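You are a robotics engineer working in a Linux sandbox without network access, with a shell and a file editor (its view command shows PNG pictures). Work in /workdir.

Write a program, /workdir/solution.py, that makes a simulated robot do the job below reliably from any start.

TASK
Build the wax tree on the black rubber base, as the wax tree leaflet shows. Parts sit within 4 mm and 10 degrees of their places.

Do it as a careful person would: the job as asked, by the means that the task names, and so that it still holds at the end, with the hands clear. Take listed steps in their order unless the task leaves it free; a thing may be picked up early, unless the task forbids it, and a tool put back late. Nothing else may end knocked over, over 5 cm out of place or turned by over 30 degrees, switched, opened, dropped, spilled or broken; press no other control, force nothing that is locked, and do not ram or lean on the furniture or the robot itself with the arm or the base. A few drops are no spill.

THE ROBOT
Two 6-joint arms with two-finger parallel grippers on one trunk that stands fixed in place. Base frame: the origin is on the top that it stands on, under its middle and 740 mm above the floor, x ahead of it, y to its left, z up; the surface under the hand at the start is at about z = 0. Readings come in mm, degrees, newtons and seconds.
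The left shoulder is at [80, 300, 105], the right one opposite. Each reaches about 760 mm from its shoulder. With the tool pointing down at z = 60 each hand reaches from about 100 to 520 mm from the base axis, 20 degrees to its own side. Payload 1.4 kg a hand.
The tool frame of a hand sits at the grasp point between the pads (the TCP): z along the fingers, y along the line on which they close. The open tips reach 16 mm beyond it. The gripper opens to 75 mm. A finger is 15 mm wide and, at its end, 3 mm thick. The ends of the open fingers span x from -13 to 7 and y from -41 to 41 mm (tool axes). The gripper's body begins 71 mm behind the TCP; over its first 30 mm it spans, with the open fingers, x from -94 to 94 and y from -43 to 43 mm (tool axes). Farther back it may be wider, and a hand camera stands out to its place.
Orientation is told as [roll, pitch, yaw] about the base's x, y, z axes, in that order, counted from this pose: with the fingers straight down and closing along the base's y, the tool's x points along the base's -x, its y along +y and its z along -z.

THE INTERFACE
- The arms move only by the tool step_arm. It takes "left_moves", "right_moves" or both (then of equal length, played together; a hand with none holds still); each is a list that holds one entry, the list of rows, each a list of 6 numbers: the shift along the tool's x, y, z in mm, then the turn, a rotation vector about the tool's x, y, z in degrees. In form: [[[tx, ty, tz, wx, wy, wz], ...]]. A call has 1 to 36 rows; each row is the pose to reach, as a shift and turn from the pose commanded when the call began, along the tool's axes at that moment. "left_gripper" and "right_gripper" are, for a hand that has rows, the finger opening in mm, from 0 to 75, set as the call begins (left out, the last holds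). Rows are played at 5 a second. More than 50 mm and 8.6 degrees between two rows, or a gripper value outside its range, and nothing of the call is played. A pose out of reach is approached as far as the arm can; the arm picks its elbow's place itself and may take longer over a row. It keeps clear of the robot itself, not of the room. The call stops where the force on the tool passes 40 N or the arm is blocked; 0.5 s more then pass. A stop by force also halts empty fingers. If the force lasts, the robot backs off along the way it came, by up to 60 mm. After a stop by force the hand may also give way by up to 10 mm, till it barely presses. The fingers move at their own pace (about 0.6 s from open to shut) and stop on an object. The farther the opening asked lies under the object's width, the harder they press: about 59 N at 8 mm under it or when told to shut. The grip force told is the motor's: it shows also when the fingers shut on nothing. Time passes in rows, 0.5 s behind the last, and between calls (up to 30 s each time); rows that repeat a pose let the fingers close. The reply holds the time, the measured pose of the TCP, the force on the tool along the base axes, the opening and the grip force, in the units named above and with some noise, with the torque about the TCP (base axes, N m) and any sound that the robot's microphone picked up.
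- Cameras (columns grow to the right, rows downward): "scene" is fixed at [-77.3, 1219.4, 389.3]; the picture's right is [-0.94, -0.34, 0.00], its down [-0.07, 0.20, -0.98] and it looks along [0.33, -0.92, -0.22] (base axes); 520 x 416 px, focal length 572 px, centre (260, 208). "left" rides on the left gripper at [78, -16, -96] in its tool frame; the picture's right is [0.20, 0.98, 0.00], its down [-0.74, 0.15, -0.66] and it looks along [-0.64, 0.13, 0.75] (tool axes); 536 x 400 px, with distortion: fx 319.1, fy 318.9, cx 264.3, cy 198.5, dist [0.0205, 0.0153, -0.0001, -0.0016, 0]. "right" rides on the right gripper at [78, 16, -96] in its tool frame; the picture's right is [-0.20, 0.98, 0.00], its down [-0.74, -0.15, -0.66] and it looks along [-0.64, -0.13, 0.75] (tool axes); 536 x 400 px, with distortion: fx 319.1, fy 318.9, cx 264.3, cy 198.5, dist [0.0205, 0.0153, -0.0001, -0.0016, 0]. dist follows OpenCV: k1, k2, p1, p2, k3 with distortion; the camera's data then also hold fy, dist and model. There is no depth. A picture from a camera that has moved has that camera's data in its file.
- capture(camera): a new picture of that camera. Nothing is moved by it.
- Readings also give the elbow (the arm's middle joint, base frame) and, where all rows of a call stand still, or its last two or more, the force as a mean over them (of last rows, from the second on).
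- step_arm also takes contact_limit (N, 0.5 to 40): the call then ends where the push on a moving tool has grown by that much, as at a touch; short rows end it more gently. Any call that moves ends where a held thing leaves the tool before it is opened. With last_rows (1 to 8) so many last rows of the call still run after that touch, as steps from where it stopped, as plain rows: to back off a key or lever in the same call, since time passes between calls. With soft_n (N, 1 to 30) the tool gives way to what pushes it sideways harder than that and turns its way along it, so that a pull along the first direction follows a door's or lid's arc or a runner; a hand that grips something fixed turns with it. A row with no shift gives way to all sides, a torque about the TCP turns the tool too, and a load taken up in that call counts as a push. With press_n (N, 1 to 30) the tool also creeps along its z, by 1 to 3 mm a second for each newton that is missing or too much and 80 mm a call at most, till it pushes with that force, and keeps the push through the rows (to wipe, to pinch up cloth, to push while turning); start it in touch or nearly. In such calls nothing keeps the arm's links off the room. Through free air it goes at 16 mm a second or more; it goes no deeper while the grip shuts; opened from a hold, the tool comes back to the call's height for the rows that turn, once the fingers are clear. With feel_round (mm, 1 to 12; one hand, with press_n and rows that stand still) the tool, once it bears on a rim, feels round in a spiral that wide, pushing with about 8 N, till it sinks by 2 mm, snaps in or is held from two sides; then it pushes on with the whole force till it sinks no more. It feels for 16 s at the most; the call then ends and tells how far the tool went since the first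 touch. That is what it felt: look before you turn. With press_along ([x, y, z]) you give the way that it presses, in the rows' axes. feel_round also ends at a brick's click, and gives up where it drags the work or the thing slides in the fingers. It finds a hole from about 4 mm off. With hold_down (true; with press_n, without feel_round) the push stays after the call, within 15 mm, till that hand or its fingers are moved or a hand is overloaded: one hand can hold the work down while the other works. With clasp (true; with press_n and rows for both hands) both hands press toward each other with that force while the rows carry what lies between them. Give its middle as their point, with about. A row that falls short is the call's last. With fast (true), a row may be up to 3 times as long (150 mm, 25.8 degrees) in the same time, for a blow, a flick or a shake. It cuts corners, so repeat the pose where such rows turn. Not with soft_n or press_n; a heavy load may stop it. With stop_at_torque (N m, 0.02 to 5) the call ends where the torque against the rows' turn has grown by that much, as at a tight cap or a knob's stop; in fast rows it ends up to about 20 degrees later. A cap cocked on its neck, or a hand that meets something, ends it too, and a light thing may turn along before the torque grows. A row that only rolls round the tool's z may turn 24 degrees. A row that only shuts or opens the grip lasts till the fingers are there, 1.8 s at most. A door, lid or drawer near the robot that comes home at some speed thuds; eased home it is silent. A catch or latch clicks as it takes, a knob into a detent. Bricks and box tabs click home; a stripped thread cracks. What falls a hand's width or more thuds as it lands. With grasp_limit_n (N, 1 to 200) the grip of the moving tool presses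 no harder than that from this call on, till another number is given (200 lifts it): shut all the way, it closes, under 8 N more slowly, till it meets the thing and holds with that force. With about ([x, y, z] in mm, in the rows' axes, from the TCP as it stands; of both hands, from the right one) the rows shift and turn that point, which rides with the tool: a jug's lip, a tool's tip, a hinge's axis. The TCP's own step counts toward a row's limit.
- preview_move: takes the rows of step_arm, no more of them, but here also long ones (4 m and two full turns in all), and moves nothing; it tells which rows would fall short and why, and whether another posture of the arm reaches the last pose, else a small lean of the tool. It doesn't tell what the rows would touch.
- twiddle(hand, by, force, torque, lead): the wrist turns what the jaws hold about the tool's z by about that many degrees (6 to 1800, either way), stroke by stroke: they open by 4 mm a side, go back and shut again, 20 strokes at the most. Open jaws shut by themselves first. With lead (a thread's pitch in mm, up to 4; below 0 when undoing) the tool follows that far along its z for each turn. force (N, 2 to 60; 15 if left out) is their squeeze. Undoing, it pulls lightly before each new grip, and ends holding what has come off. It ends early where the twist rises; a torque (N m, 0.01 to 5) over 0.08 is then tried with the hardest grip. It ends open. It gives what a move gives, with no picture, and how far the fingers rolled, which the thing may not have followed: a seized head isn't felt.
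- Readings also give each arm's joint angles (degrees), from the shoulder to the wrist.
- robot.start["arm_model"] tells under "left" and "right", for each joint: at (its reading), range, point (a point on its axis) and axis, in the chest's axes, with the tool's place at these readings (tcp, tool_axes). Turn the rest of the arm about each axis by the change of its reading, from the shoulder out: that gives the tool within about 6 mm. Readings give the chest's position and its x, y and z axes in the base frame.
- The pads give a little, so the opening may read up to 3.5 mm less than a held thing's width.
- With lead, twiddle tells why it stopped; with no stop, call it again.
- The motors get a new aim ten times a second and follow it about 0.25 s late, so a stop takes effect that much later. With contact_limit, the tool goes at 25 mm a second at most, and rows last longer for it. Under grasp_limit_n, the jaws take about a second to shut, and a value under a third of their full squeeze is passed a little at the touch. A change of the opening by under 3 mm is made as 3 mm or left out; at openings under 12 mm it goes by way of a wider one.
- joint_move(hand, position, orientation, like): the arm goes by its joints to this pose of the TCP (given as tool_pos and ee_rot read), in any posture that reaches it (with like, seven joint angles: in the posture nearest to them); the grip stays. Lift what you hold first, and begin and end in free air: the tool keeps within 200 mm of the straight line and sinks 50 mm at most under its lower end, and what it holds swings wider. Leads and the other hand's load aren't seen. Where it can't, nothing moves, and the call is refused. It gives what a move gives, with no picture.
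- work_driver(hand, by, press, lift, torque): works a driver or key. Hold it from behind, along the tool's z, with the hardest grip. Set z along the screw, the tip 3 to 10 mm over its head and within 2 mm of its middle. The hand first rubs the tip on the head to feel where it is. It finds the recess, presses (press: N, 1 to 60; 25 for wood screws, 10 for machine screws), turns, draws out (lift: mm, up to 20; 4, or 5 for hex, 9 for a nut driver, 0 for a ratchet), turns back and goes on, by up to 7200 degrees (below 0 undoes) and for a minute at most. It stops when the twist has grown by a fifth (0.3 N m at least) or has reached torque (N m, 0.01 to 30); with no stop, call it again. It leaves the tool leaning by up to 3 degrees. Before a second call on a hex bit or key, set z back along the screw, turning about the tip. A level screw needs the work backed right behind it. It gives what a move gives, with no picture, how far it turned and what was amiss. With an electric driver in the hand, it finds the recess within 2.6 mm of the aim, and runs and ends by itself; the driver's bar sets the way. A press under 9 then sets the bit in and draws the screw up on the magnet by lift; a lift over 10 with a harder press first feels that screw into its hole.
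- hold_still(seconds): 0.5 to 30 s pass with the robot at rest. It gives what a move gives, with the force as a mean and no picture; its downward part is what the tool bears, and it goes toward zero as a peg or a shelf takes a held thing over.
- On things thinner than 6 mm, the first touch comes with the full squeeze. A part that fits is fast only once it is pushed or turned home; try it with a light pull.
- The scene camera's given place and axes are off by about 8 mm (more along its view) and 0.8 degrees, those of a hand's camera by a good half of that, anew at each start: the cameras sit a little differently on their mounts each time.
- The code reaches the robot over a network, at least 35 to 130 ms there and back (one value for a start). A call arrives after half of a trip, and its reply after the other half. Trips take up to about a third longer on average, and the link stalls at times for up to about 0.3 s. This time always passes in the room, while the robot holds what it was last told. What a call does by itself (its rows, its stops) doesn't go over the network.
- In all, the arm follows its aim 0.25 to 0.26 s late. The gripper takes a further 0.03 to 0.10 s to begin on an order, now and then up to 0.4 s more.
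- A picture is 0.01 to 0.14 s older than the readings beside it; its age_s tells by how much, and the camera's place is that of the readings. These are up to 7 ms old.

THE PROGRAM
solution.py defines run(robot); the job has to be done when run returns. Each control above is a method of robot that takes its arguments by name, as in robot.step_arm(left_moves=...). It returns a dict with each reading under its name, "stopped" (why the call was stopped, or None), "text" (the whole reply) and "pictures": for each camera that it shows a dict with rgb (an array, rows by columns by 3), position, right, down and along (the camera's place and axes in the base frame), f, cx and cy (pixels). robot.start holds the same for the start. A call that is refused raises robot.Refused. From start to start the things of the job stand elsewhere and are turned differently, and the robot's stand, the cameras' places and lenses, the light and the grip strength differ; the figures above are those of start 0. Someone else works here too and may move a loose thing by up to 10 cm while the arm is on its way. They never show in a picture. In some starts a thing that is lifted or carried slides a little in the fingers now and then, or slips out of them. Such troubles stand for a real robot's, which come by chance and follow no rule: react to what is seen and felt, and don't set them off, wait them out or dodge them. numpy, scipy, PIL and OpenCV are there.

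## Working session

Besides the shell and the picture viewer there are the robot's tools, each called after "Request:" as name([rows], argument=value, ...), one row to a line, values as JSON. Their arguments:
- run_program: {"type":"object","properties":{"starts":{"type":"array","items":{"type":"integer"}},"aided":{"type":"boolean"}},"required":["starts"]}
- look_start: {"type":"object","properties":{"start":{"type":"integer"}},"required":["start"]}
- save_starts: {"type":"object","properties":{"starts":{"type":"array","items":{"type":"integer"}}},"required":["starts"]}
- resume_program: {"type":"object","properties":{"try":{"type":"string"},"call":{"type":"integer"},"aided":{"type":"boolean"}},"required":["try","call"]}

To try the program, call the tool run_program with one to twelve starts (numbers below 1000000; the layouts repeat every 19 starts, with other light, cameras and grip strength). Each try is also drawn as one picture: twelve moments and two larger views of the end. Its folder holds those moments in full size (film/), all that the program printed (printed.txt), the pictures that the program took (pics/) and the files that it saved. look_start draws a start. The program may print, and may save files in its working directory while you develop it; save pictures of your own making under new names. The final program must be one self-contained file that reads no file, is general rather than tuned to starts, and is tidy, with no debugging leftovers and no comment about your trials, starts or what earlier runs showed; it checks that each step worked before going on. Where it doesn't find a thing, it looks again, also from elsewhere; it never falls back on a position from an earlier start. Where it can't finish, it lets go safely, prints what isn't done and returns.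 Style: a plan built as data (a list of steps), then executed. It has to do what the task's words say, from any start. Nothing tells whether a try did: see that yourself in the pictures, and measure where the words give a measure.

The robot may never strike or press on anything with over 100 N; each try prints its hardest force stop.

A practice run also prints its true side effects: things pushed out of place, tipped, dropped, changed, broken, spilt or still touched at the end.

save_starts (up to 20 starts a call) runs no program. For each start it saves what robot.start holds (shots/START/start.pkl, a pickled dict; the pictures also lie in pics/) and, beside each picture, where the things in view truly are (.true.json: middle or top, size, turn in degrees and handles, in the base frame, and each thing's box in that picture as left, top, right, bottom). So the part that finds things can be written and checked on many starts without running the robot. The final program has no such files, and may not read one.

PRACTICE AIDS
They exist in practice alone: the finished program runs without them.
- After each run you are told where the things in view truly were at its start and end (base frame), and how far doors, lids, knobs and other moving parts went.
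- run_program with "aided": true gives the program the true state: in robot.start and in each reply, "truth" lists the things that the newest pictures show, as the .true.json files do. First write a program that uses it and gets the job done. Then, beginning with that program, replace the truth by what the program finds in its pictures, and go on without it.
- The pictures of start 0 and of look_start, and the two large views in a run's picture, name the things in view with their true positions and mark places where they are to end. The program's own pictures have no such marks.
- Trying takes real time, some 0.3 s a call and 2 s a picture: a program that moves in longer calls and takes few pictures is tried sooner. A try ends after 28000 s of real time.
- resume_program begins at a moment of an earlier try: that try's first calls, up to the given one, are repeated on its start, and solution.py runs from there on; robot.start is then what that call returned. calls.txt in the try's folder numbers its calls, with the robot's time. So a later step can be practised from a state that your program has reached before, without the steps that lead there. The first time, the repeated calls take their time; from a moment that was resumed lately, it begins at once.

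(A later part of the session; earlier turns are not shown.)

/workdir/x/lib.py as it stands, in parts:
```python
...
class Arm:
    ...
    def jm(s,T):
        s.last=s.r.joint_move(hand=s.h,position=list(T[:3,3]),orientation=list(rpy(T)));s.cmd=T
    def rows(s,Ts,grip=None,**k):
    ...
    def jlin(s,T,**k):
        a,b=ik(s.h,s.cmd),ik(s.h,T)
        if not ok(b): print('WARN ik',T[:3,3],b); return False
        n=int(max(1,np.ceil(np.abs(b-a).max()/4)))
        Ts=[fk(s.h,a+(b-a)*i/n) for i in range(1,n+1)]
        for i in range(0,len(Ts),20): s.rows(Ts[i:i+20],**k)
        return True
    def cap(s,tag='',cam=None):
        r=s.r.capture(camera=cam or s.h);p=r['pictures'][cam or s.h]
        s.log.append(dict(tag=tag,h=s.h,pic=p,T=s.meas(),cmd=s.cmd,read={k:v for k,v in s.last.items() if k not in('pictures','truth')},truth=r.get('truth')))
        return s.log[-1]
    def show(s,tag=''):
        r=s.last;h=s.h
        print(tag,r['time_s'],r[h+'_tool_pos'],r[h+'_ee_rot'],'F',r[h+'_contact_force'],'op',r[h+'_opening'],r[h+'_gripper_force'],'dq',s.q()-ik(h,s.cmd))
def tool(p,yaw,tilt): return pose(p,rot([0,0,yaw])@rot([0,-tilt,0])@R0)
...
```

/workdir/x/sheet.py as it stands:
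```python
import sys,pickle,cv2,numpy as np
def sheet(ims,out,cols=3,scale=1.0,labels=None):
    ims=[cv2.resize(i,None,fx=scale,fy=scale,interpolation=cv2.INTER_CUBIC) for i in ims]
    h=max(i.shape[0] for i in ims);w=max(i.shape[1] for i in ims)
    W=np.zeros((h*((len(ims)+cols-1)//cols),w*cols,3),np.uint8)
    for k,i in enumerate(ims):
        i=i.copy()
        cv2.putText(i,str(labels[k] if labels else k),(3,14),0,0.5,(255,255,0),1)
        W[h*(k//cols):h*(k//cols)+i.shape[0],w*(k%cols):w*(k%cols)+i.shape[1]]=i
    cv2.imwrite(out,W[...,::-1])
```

View /workdir/v/a.png

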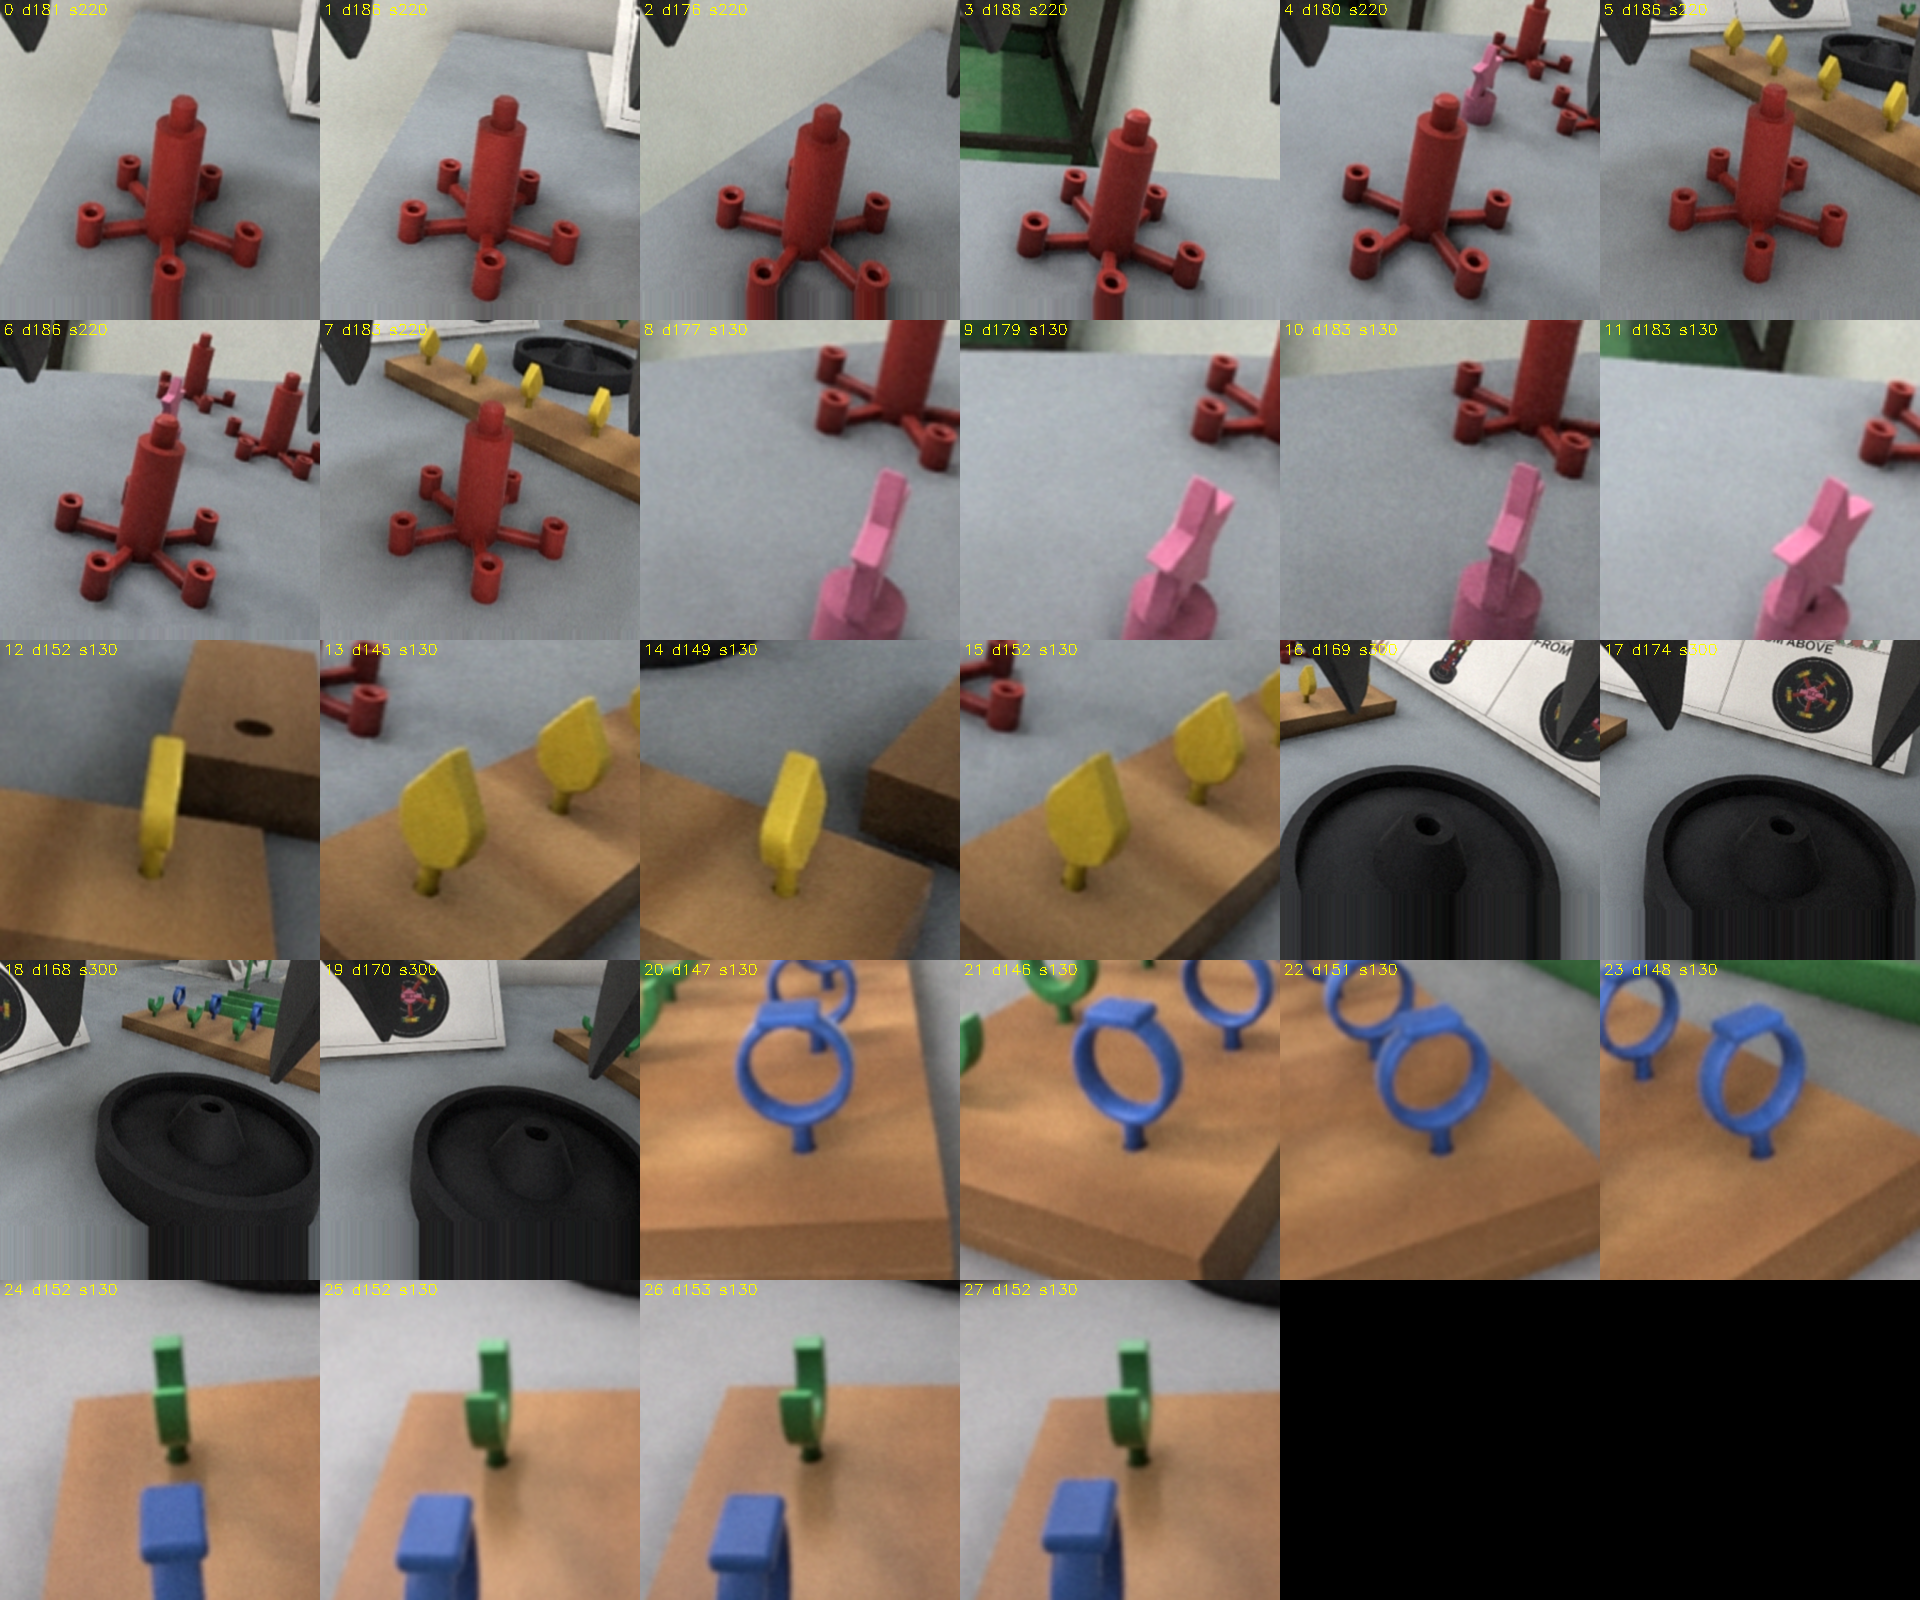

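```bash
cd /workdir; cat > solution.py <<'E'
import sys; sys.path.insert(0,'/workdir/x')
from lib import *
import time
def run(robot):
    log=[]
    L=Arm(robot,'left',log);R=Arm(robot,'right',log)
    L.jm(tool([330,300,150],0,10));R.jm(tool([330,-300,150],0,10))
    R.jlin(tool([290,-90,260],70,62))
    for p,yaw,tilt in [([300,70,120],-20,0),([300,70,120],-65,0),([330,70,130],-110,0),([330,110,120],25,0),([330,120,120],65,0),([330,30,170],-100,50),([330,30,200],-100,85),([380,70,190],-30,70)]:
        if not L.jlin(tool(p,yaw,tilt)): continue
        for g in (75,30,6):
            L.rows([L.cmd]*2,grip=g);L.last=robot.hold_still(seconds=0.5);R.last=L.last
            L.cap(g,'right');L.cap(g,'left');L.show()
    for g in (50,30,18,12,6,0):
        R.rows([R.cmd]*2,grip=g);R.cap(g);R.show()
    pickle.dump(log,open('log.pkl','wb'))
    print('\n'*60+' '*3000)
E
```

```text
(no output)
```

Request:
run_program(starts=[19])

```text
start 19: the program crashed; ended at 2 s after 3 calls; force stops 0; side effects: none; picture: runs/007_start19/film.png
truly, at the start (base frame, mm): rubber sprue base middle [385.0, 41.0, 13.0], turned 142.0 degrees; wax sprue button middle [147.0, 178.0, 21.0], turned -57.0 degrees; wax runner wheel middle [281.0, 267.0, 29.0], turned -57.0 degrees; wax ring pattern middle [292.0, -172.0, 24.0], turned -96.0 degrees; wax ring pattern middle [338.0, -177.0, 24.0], turned -96.0 degrees; wax ring pattern middle [384.0, -181.0, 24.0], turned -96.0 degrees; wax ring pattern middle [430.0, -186.0, 24.0], turned -96.0 degrees; wax ring pattern middle [475.0, -190.0, 24.0], turned -96.0 degrees; wax runner wheel middle [416.0, 433.0, 29.0], turned -86.0 degrees; wax crescent pattern middle [297.0, -122.0, 20.0], turned -96.0 degrees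; wax crescent pattern middle [343.0, -127.0, 20.0], turned -96.0 degrees; wax crescent pattern middle [389.0, -132.0, 20.0], turned -96.0 degrees; wax crescent pattern middle [435.0, -136.0, 20.0], turned -96.0 degrees; wax crescent pattern middle [480.0, -141.0, 20.0], turned -96.0 degrees; wax runner wheel middle [419.0, 335.0, 29.0], turned -81.0 degrees; wax drop pattern middle [244.0, 166.0, 24.0], turned -87.0 degrees
truly, at the end (base frame, mm): rubber sprue base middle [385.0, 41.0, 13.0], turned 142.0 degrees; wax sprue button middle [147.0, 178.0, 21.0], turned -57.0 degrees; wax runner wheel middle [281.0, 267.0, 29.0], turned -57.0 degrees; wax ring pattern middle [292.0, -172.0, 24.0], turned -96.0 degrees; wax ring pattern middle [338.0, -177.0, 24.0], turned -96.0 degrees; wax ring pattern middle [384.0, -181.0, 24.0], turned -96.0 degrees; wax ring pattern middle [430.0, -186.0, 24.0], turned -96.0 degrees; wax ring pattern middle [475.0, -190.0, 24.0], turned -96.0 degrees; wax runner wheel middle [416.0, 433.0, 29.0], turned -86.0 degrees; wax crescent pattern middle [297.0, -122.0, 20.0], turned -96.0 degrees; wax crescent pattern middle [343.0, -127.0, 20.0], turned -96.0 degrees; wax crescent pattern middle [389.0, -132.0, 20.0], turned -96.0 degrees; wax crescent pattern middle [435.0, -136.0, 20.0], turned -96.0 degrees; wax crescent pattern middle [480.0, -141.0, 20.0], turned -96.0 degrees; wax runner wheel middle [419.0, 335.0, 29.0], turned -81.0 degrees; wax drop pattern middle [244.0, 166.0, 24.0], turned -87.0 degrees
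Traceback (most recent call last):
  File "solution.py", line 8, in run
    R.jlin(tool([290,-90,260],70,62))
    ~~~~~~^^^^^^^^^^^^^^^^^^^^^^^^^^^
  File "/workdir/x/lib.py", line 68, in jlin
    for i in range(0,len(Ts),20): s.rows(Ts[i:i+20],**k)
                                  ~~~~~~^^^^^^^^^^^^^^^^
  File "/workdir/x/lib.py", line 52, in rows
    s.last=s.r.step_arm(**k);s.cmd=Ts[-1]
           ~~~~~~~~~~~~^^^^^
Refused: row 7 steps farther than a row can; nothing moved
```

```bash
cd /workdir; grep -v '^ *$' runs/007_start19/printed.txt | tail -8; grep WARN runs/007_start19/printed.txt; python3 -c "
import sys;sys.path.insert(0,'x')
from sheet import *
L=pickle.load(open('runs/007_start19/log.pkl','rb'))
g=lambda im:(255*(im/255.)**0.55).astype(np.uint8)[::-1,::-1]
idx=[i for i in range(0,len(L)-6,2) if L[i]['tag']!=30]
sheet([g(L[i]['pic']['rgb'])[60:,60:480] for i in idx],'v/a.png',4,1.15,idx)
"
```

```text
    s.last=s.r.step_arm(**k);s.cmd=Ts[-1]
           ~~~~~~~~~~~~^^^^^
           ~~~~~~~~~~~~^^
Refused: row 7 steps farther than a row can; nothing movedTraceback (most recent call last):
  File "<string>", line 4, in <module>
    L=pickle.load(open('runs/007_start19/log.pkl','rb'))
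                  ~~~~^^^^^^^^^^^^^^^^^^^^^^^^^^^^^^^^^
FileNotFoundError: [Errno 2] No such file or directory: 'runs/007_start19/log.pkl'
```

View /workdir/v/a.png

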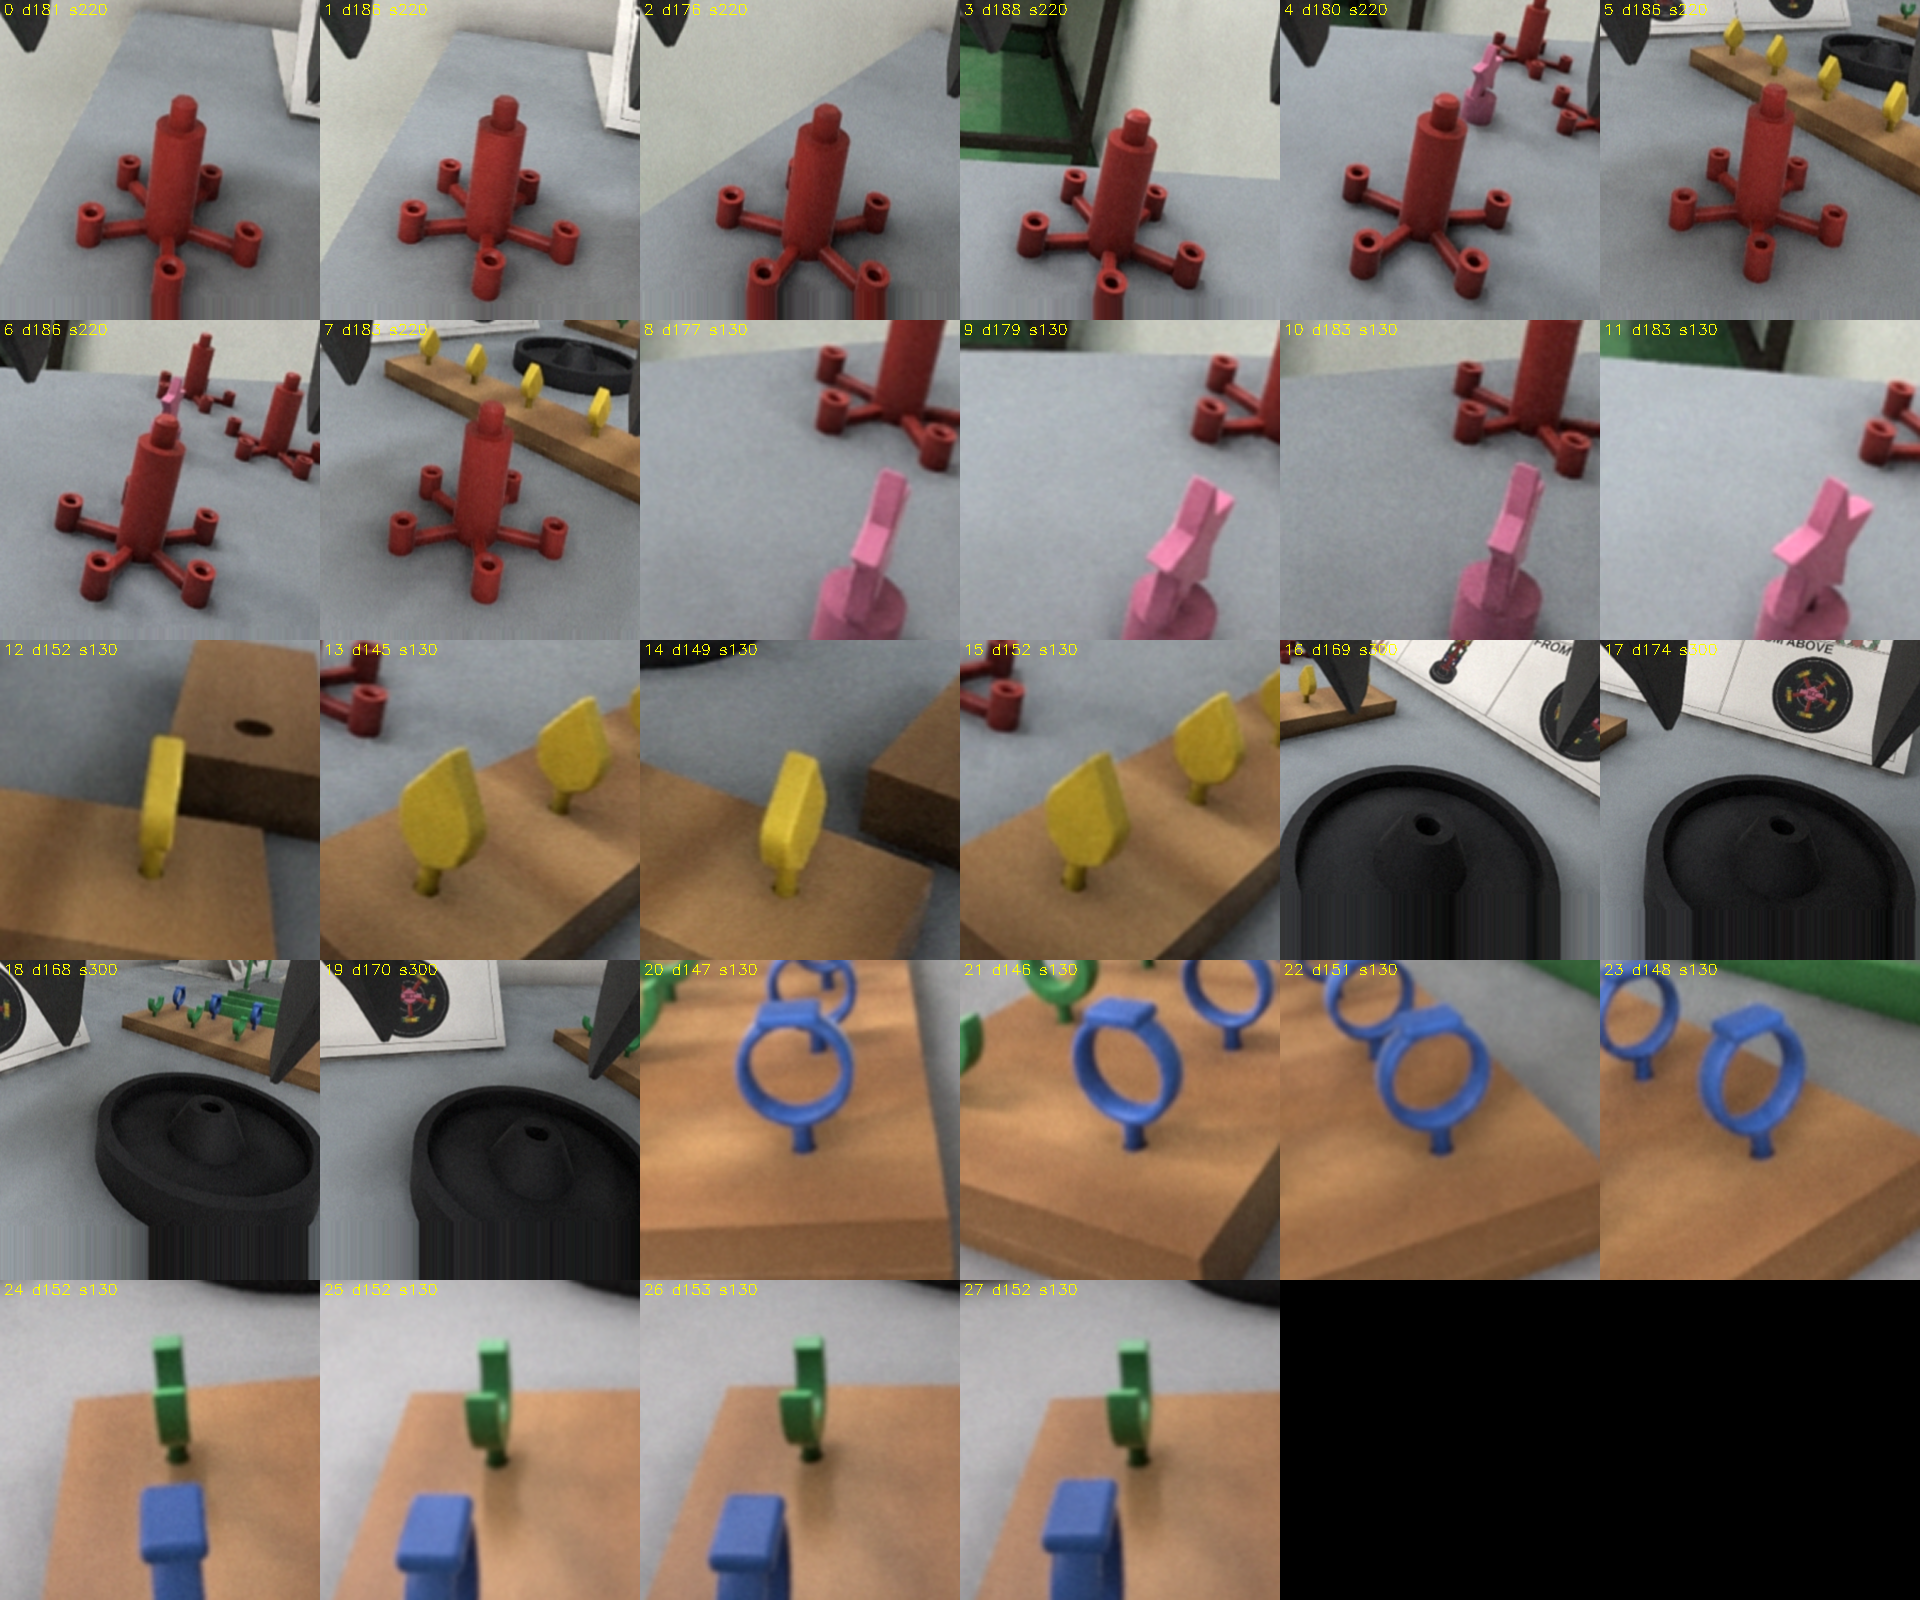

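```bash
cd /workdir; sed -i 's|np.ceil(np.abs(b-a).max()/4)|np.ceil(np.linalg.norm(b-a)/4)|' x/lib.py; sed -i 's|R.jlin(tool(\[290,-90,260\],70,62))|R.jlin(tool([290,-120,215],75,48))|' solution.py
```

```text
(no output)
```

Request:
run_program(starts=[19], aided=true)

```text
start 19: the program ran to its end; ended at 111 s after 123 calls; force stops 0; side effects: none; picture: runs/008_start19/film.png
truly, at the start (base frame, mm): rubber sprue base middle [385.0, 41.0, 13.0], turned 142.0 degrees; wax sprue button middle [147.0, 178.0, 21.0], turned -57.0 degrees; wax runner wheel middle [281.0, 267.0, 29.0], turned -57.0 degrees; wax ring pattern middle [292.0, -172.0, 24.0], turned -96.0 degrees; wax ring pattern middle [338.0, -177.0, 24.0], turned -96.0 degrees; wax ring pattern middle [384.0, -181.0, 24.0], turned -96.0 degrees; wax ring pattern middle [430.0, -186.0, 24.0], turned -96.0 degrees; wax ring pattern middle [475.0, -190.0, 24.0], turned -96.0 degrees; wax runner wheel middle [416.0, 433.0, 29.0], turned -86.0 degrees; wax crescent pattern middle [297.0, -122.0, 20.0], turned -96.0 degrees; wax crescent pattern middle [343.0, -127.0, 20.0], turned -96.0 degrees; wax crescent pattern middle [389.0, -132.0, 20.0], turned -96.0 degrees; wax crescent pattern middle [435.0, -136.0, 20.0], turned -96.0 degrees; wax crescent pattern middle [480.0, -141.0, 20.0], turned -96.0 degrees; wax runner wheel middle [419.0, 335.0, 29.0], turned -81.0 degrees; wax drop pattern middle [244.0, 166.0, 24.0], turned -87.0 degrees
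truly, at the end (base frame, mm): rubber sprue base middle [385.0, 41.0, 13.0], turned 142.0 degrees; wax sprue button middle [147.0, 178.0, 21.0], turned -57.0 degrees; wax runner wheel middle [281.0, 267.0, 29.0], turned -57.0 degrees; wax ring pattern middle [292.0, -172.0, 24.0], turned -96.0 degrees; wax ring pattern middle [338.0, -177.0, 24.0], turned -96.0 degrees; wax ring pattern middle [384.0, -181.0, 24.0], turned -96.0 degrees; wax ring pattern middle [430.0, -186.0, 24.0], turned -96.0 degrees; wax ring pattern middle [475.0, -190.0, 24.0], turned -96.0 degrees; wax runner wheel middle [416.0, 433.0, 29.0], turned -86.0 degrees; wax crescent pattern middle [297.0, -122.0, 20.0], turned -96.0 degrees; wax crescent pattern middle [343.0, -127.0, 20.0], turned -96.0 degrees; wax crescent pattern middle [389.0, -132.0, 20.0], turned -96.0 degrees; wax crescent pattern middle [435.0, -136.0, 20.0], turned -96.0 degrees; wax crescent pattern middle [480.0, -141.0, 20.0], turned -96.0 degrees; wax runner wheel middle [419.0, 335.0, 29.0], turned -81.0 degrees; wax drop pattern middle [244.0, 166.0, 24.0], turned -87.0 degrees
```

```bash
cd /workdir; grep -v '^ *$' runs/008_start19/printed.txt | tail -8; grep WARN runs/008_start19/printed.txt; python3 -c "
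import sys;sys.path.insert(0,'x')
from sheet import *
L=pickle.load(open('runs/008_start19/log.pkl','rb'))
g=lambda im:(255*(im/255.)**0.55).astype(np.uint8)[::-1,::-1]
idx=[i for i in range(0,len(L)-6,2) if L[i]['tag']!=30]
sheet([g(L[i]['pic']['rgb'])[60:,60:480] for i in idx],'v/a.png',4,1.15,idx)
"
```

```text
 101.3 [385.8, 68.4, 195.1] [0.6, -71.0, -30.8] F [2.0, -0.7, 0.2] op 30.0 0.1 dq [ 0.53  0.76 -0.82 -0.98 -0.6   0.58]
 103.7 [385.5, 68.7, 195.2] [0.6, -71.0, -30.8] F [2.4, -1.1, -0.1] op 6.1 0.0 dq [ 0.54  0.65 -0.77 -0.93 -0.61  0.59]
 105.0 [293.0, -123.1, 213.9] [1.3, -46.9, 72.6] F [2.0, -0.5, 2.0] op 50.2 0.0 dq [-0.47  0.95 -0.95  0.92 -0.79  0.78]
 106.2 [292.8, -123.1, 214.1] [1.0, -47.1, 72.8] F [1.2, -0.5, 3.0] op 30.0 0.1 dq [-0.46  0.67 -0.68  0.63 -0.79  0.83]
 107.5 [292.8, -123.2, 214.1] [1.0, -47.1, 72.9] F [1.9, 0.3, 1.0] op 17.9 0.1 dq [-0.51  0.71 -0.72  0.71 -0.71  0.68]
 108.5 [292.8, -123.2, 214.1] [1.0, -47.1, 72.9] F [1.8, 0.8, 1.1] op 12.2 0.1 dq [-0.51  0.71 -0.72  0.71 -0.71  0.68]
 109.5 [292.8, -123.2, 214.1] [1.0, -47.1, 72.9] F [2.0, 0.1, 1.5] op 6.1 0.2 dq [-0.51  0.71 -0.72  0.71 -0.71  0.68]
 110.7 [292.9, -123.2, 214.1] [0.9, -47.1, 73.0] F [1.1, -0.6, 0.6] op 0.0 45.8 dq [-0.49  0.7  -0.71  0.69 -0.73  0.63]
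```

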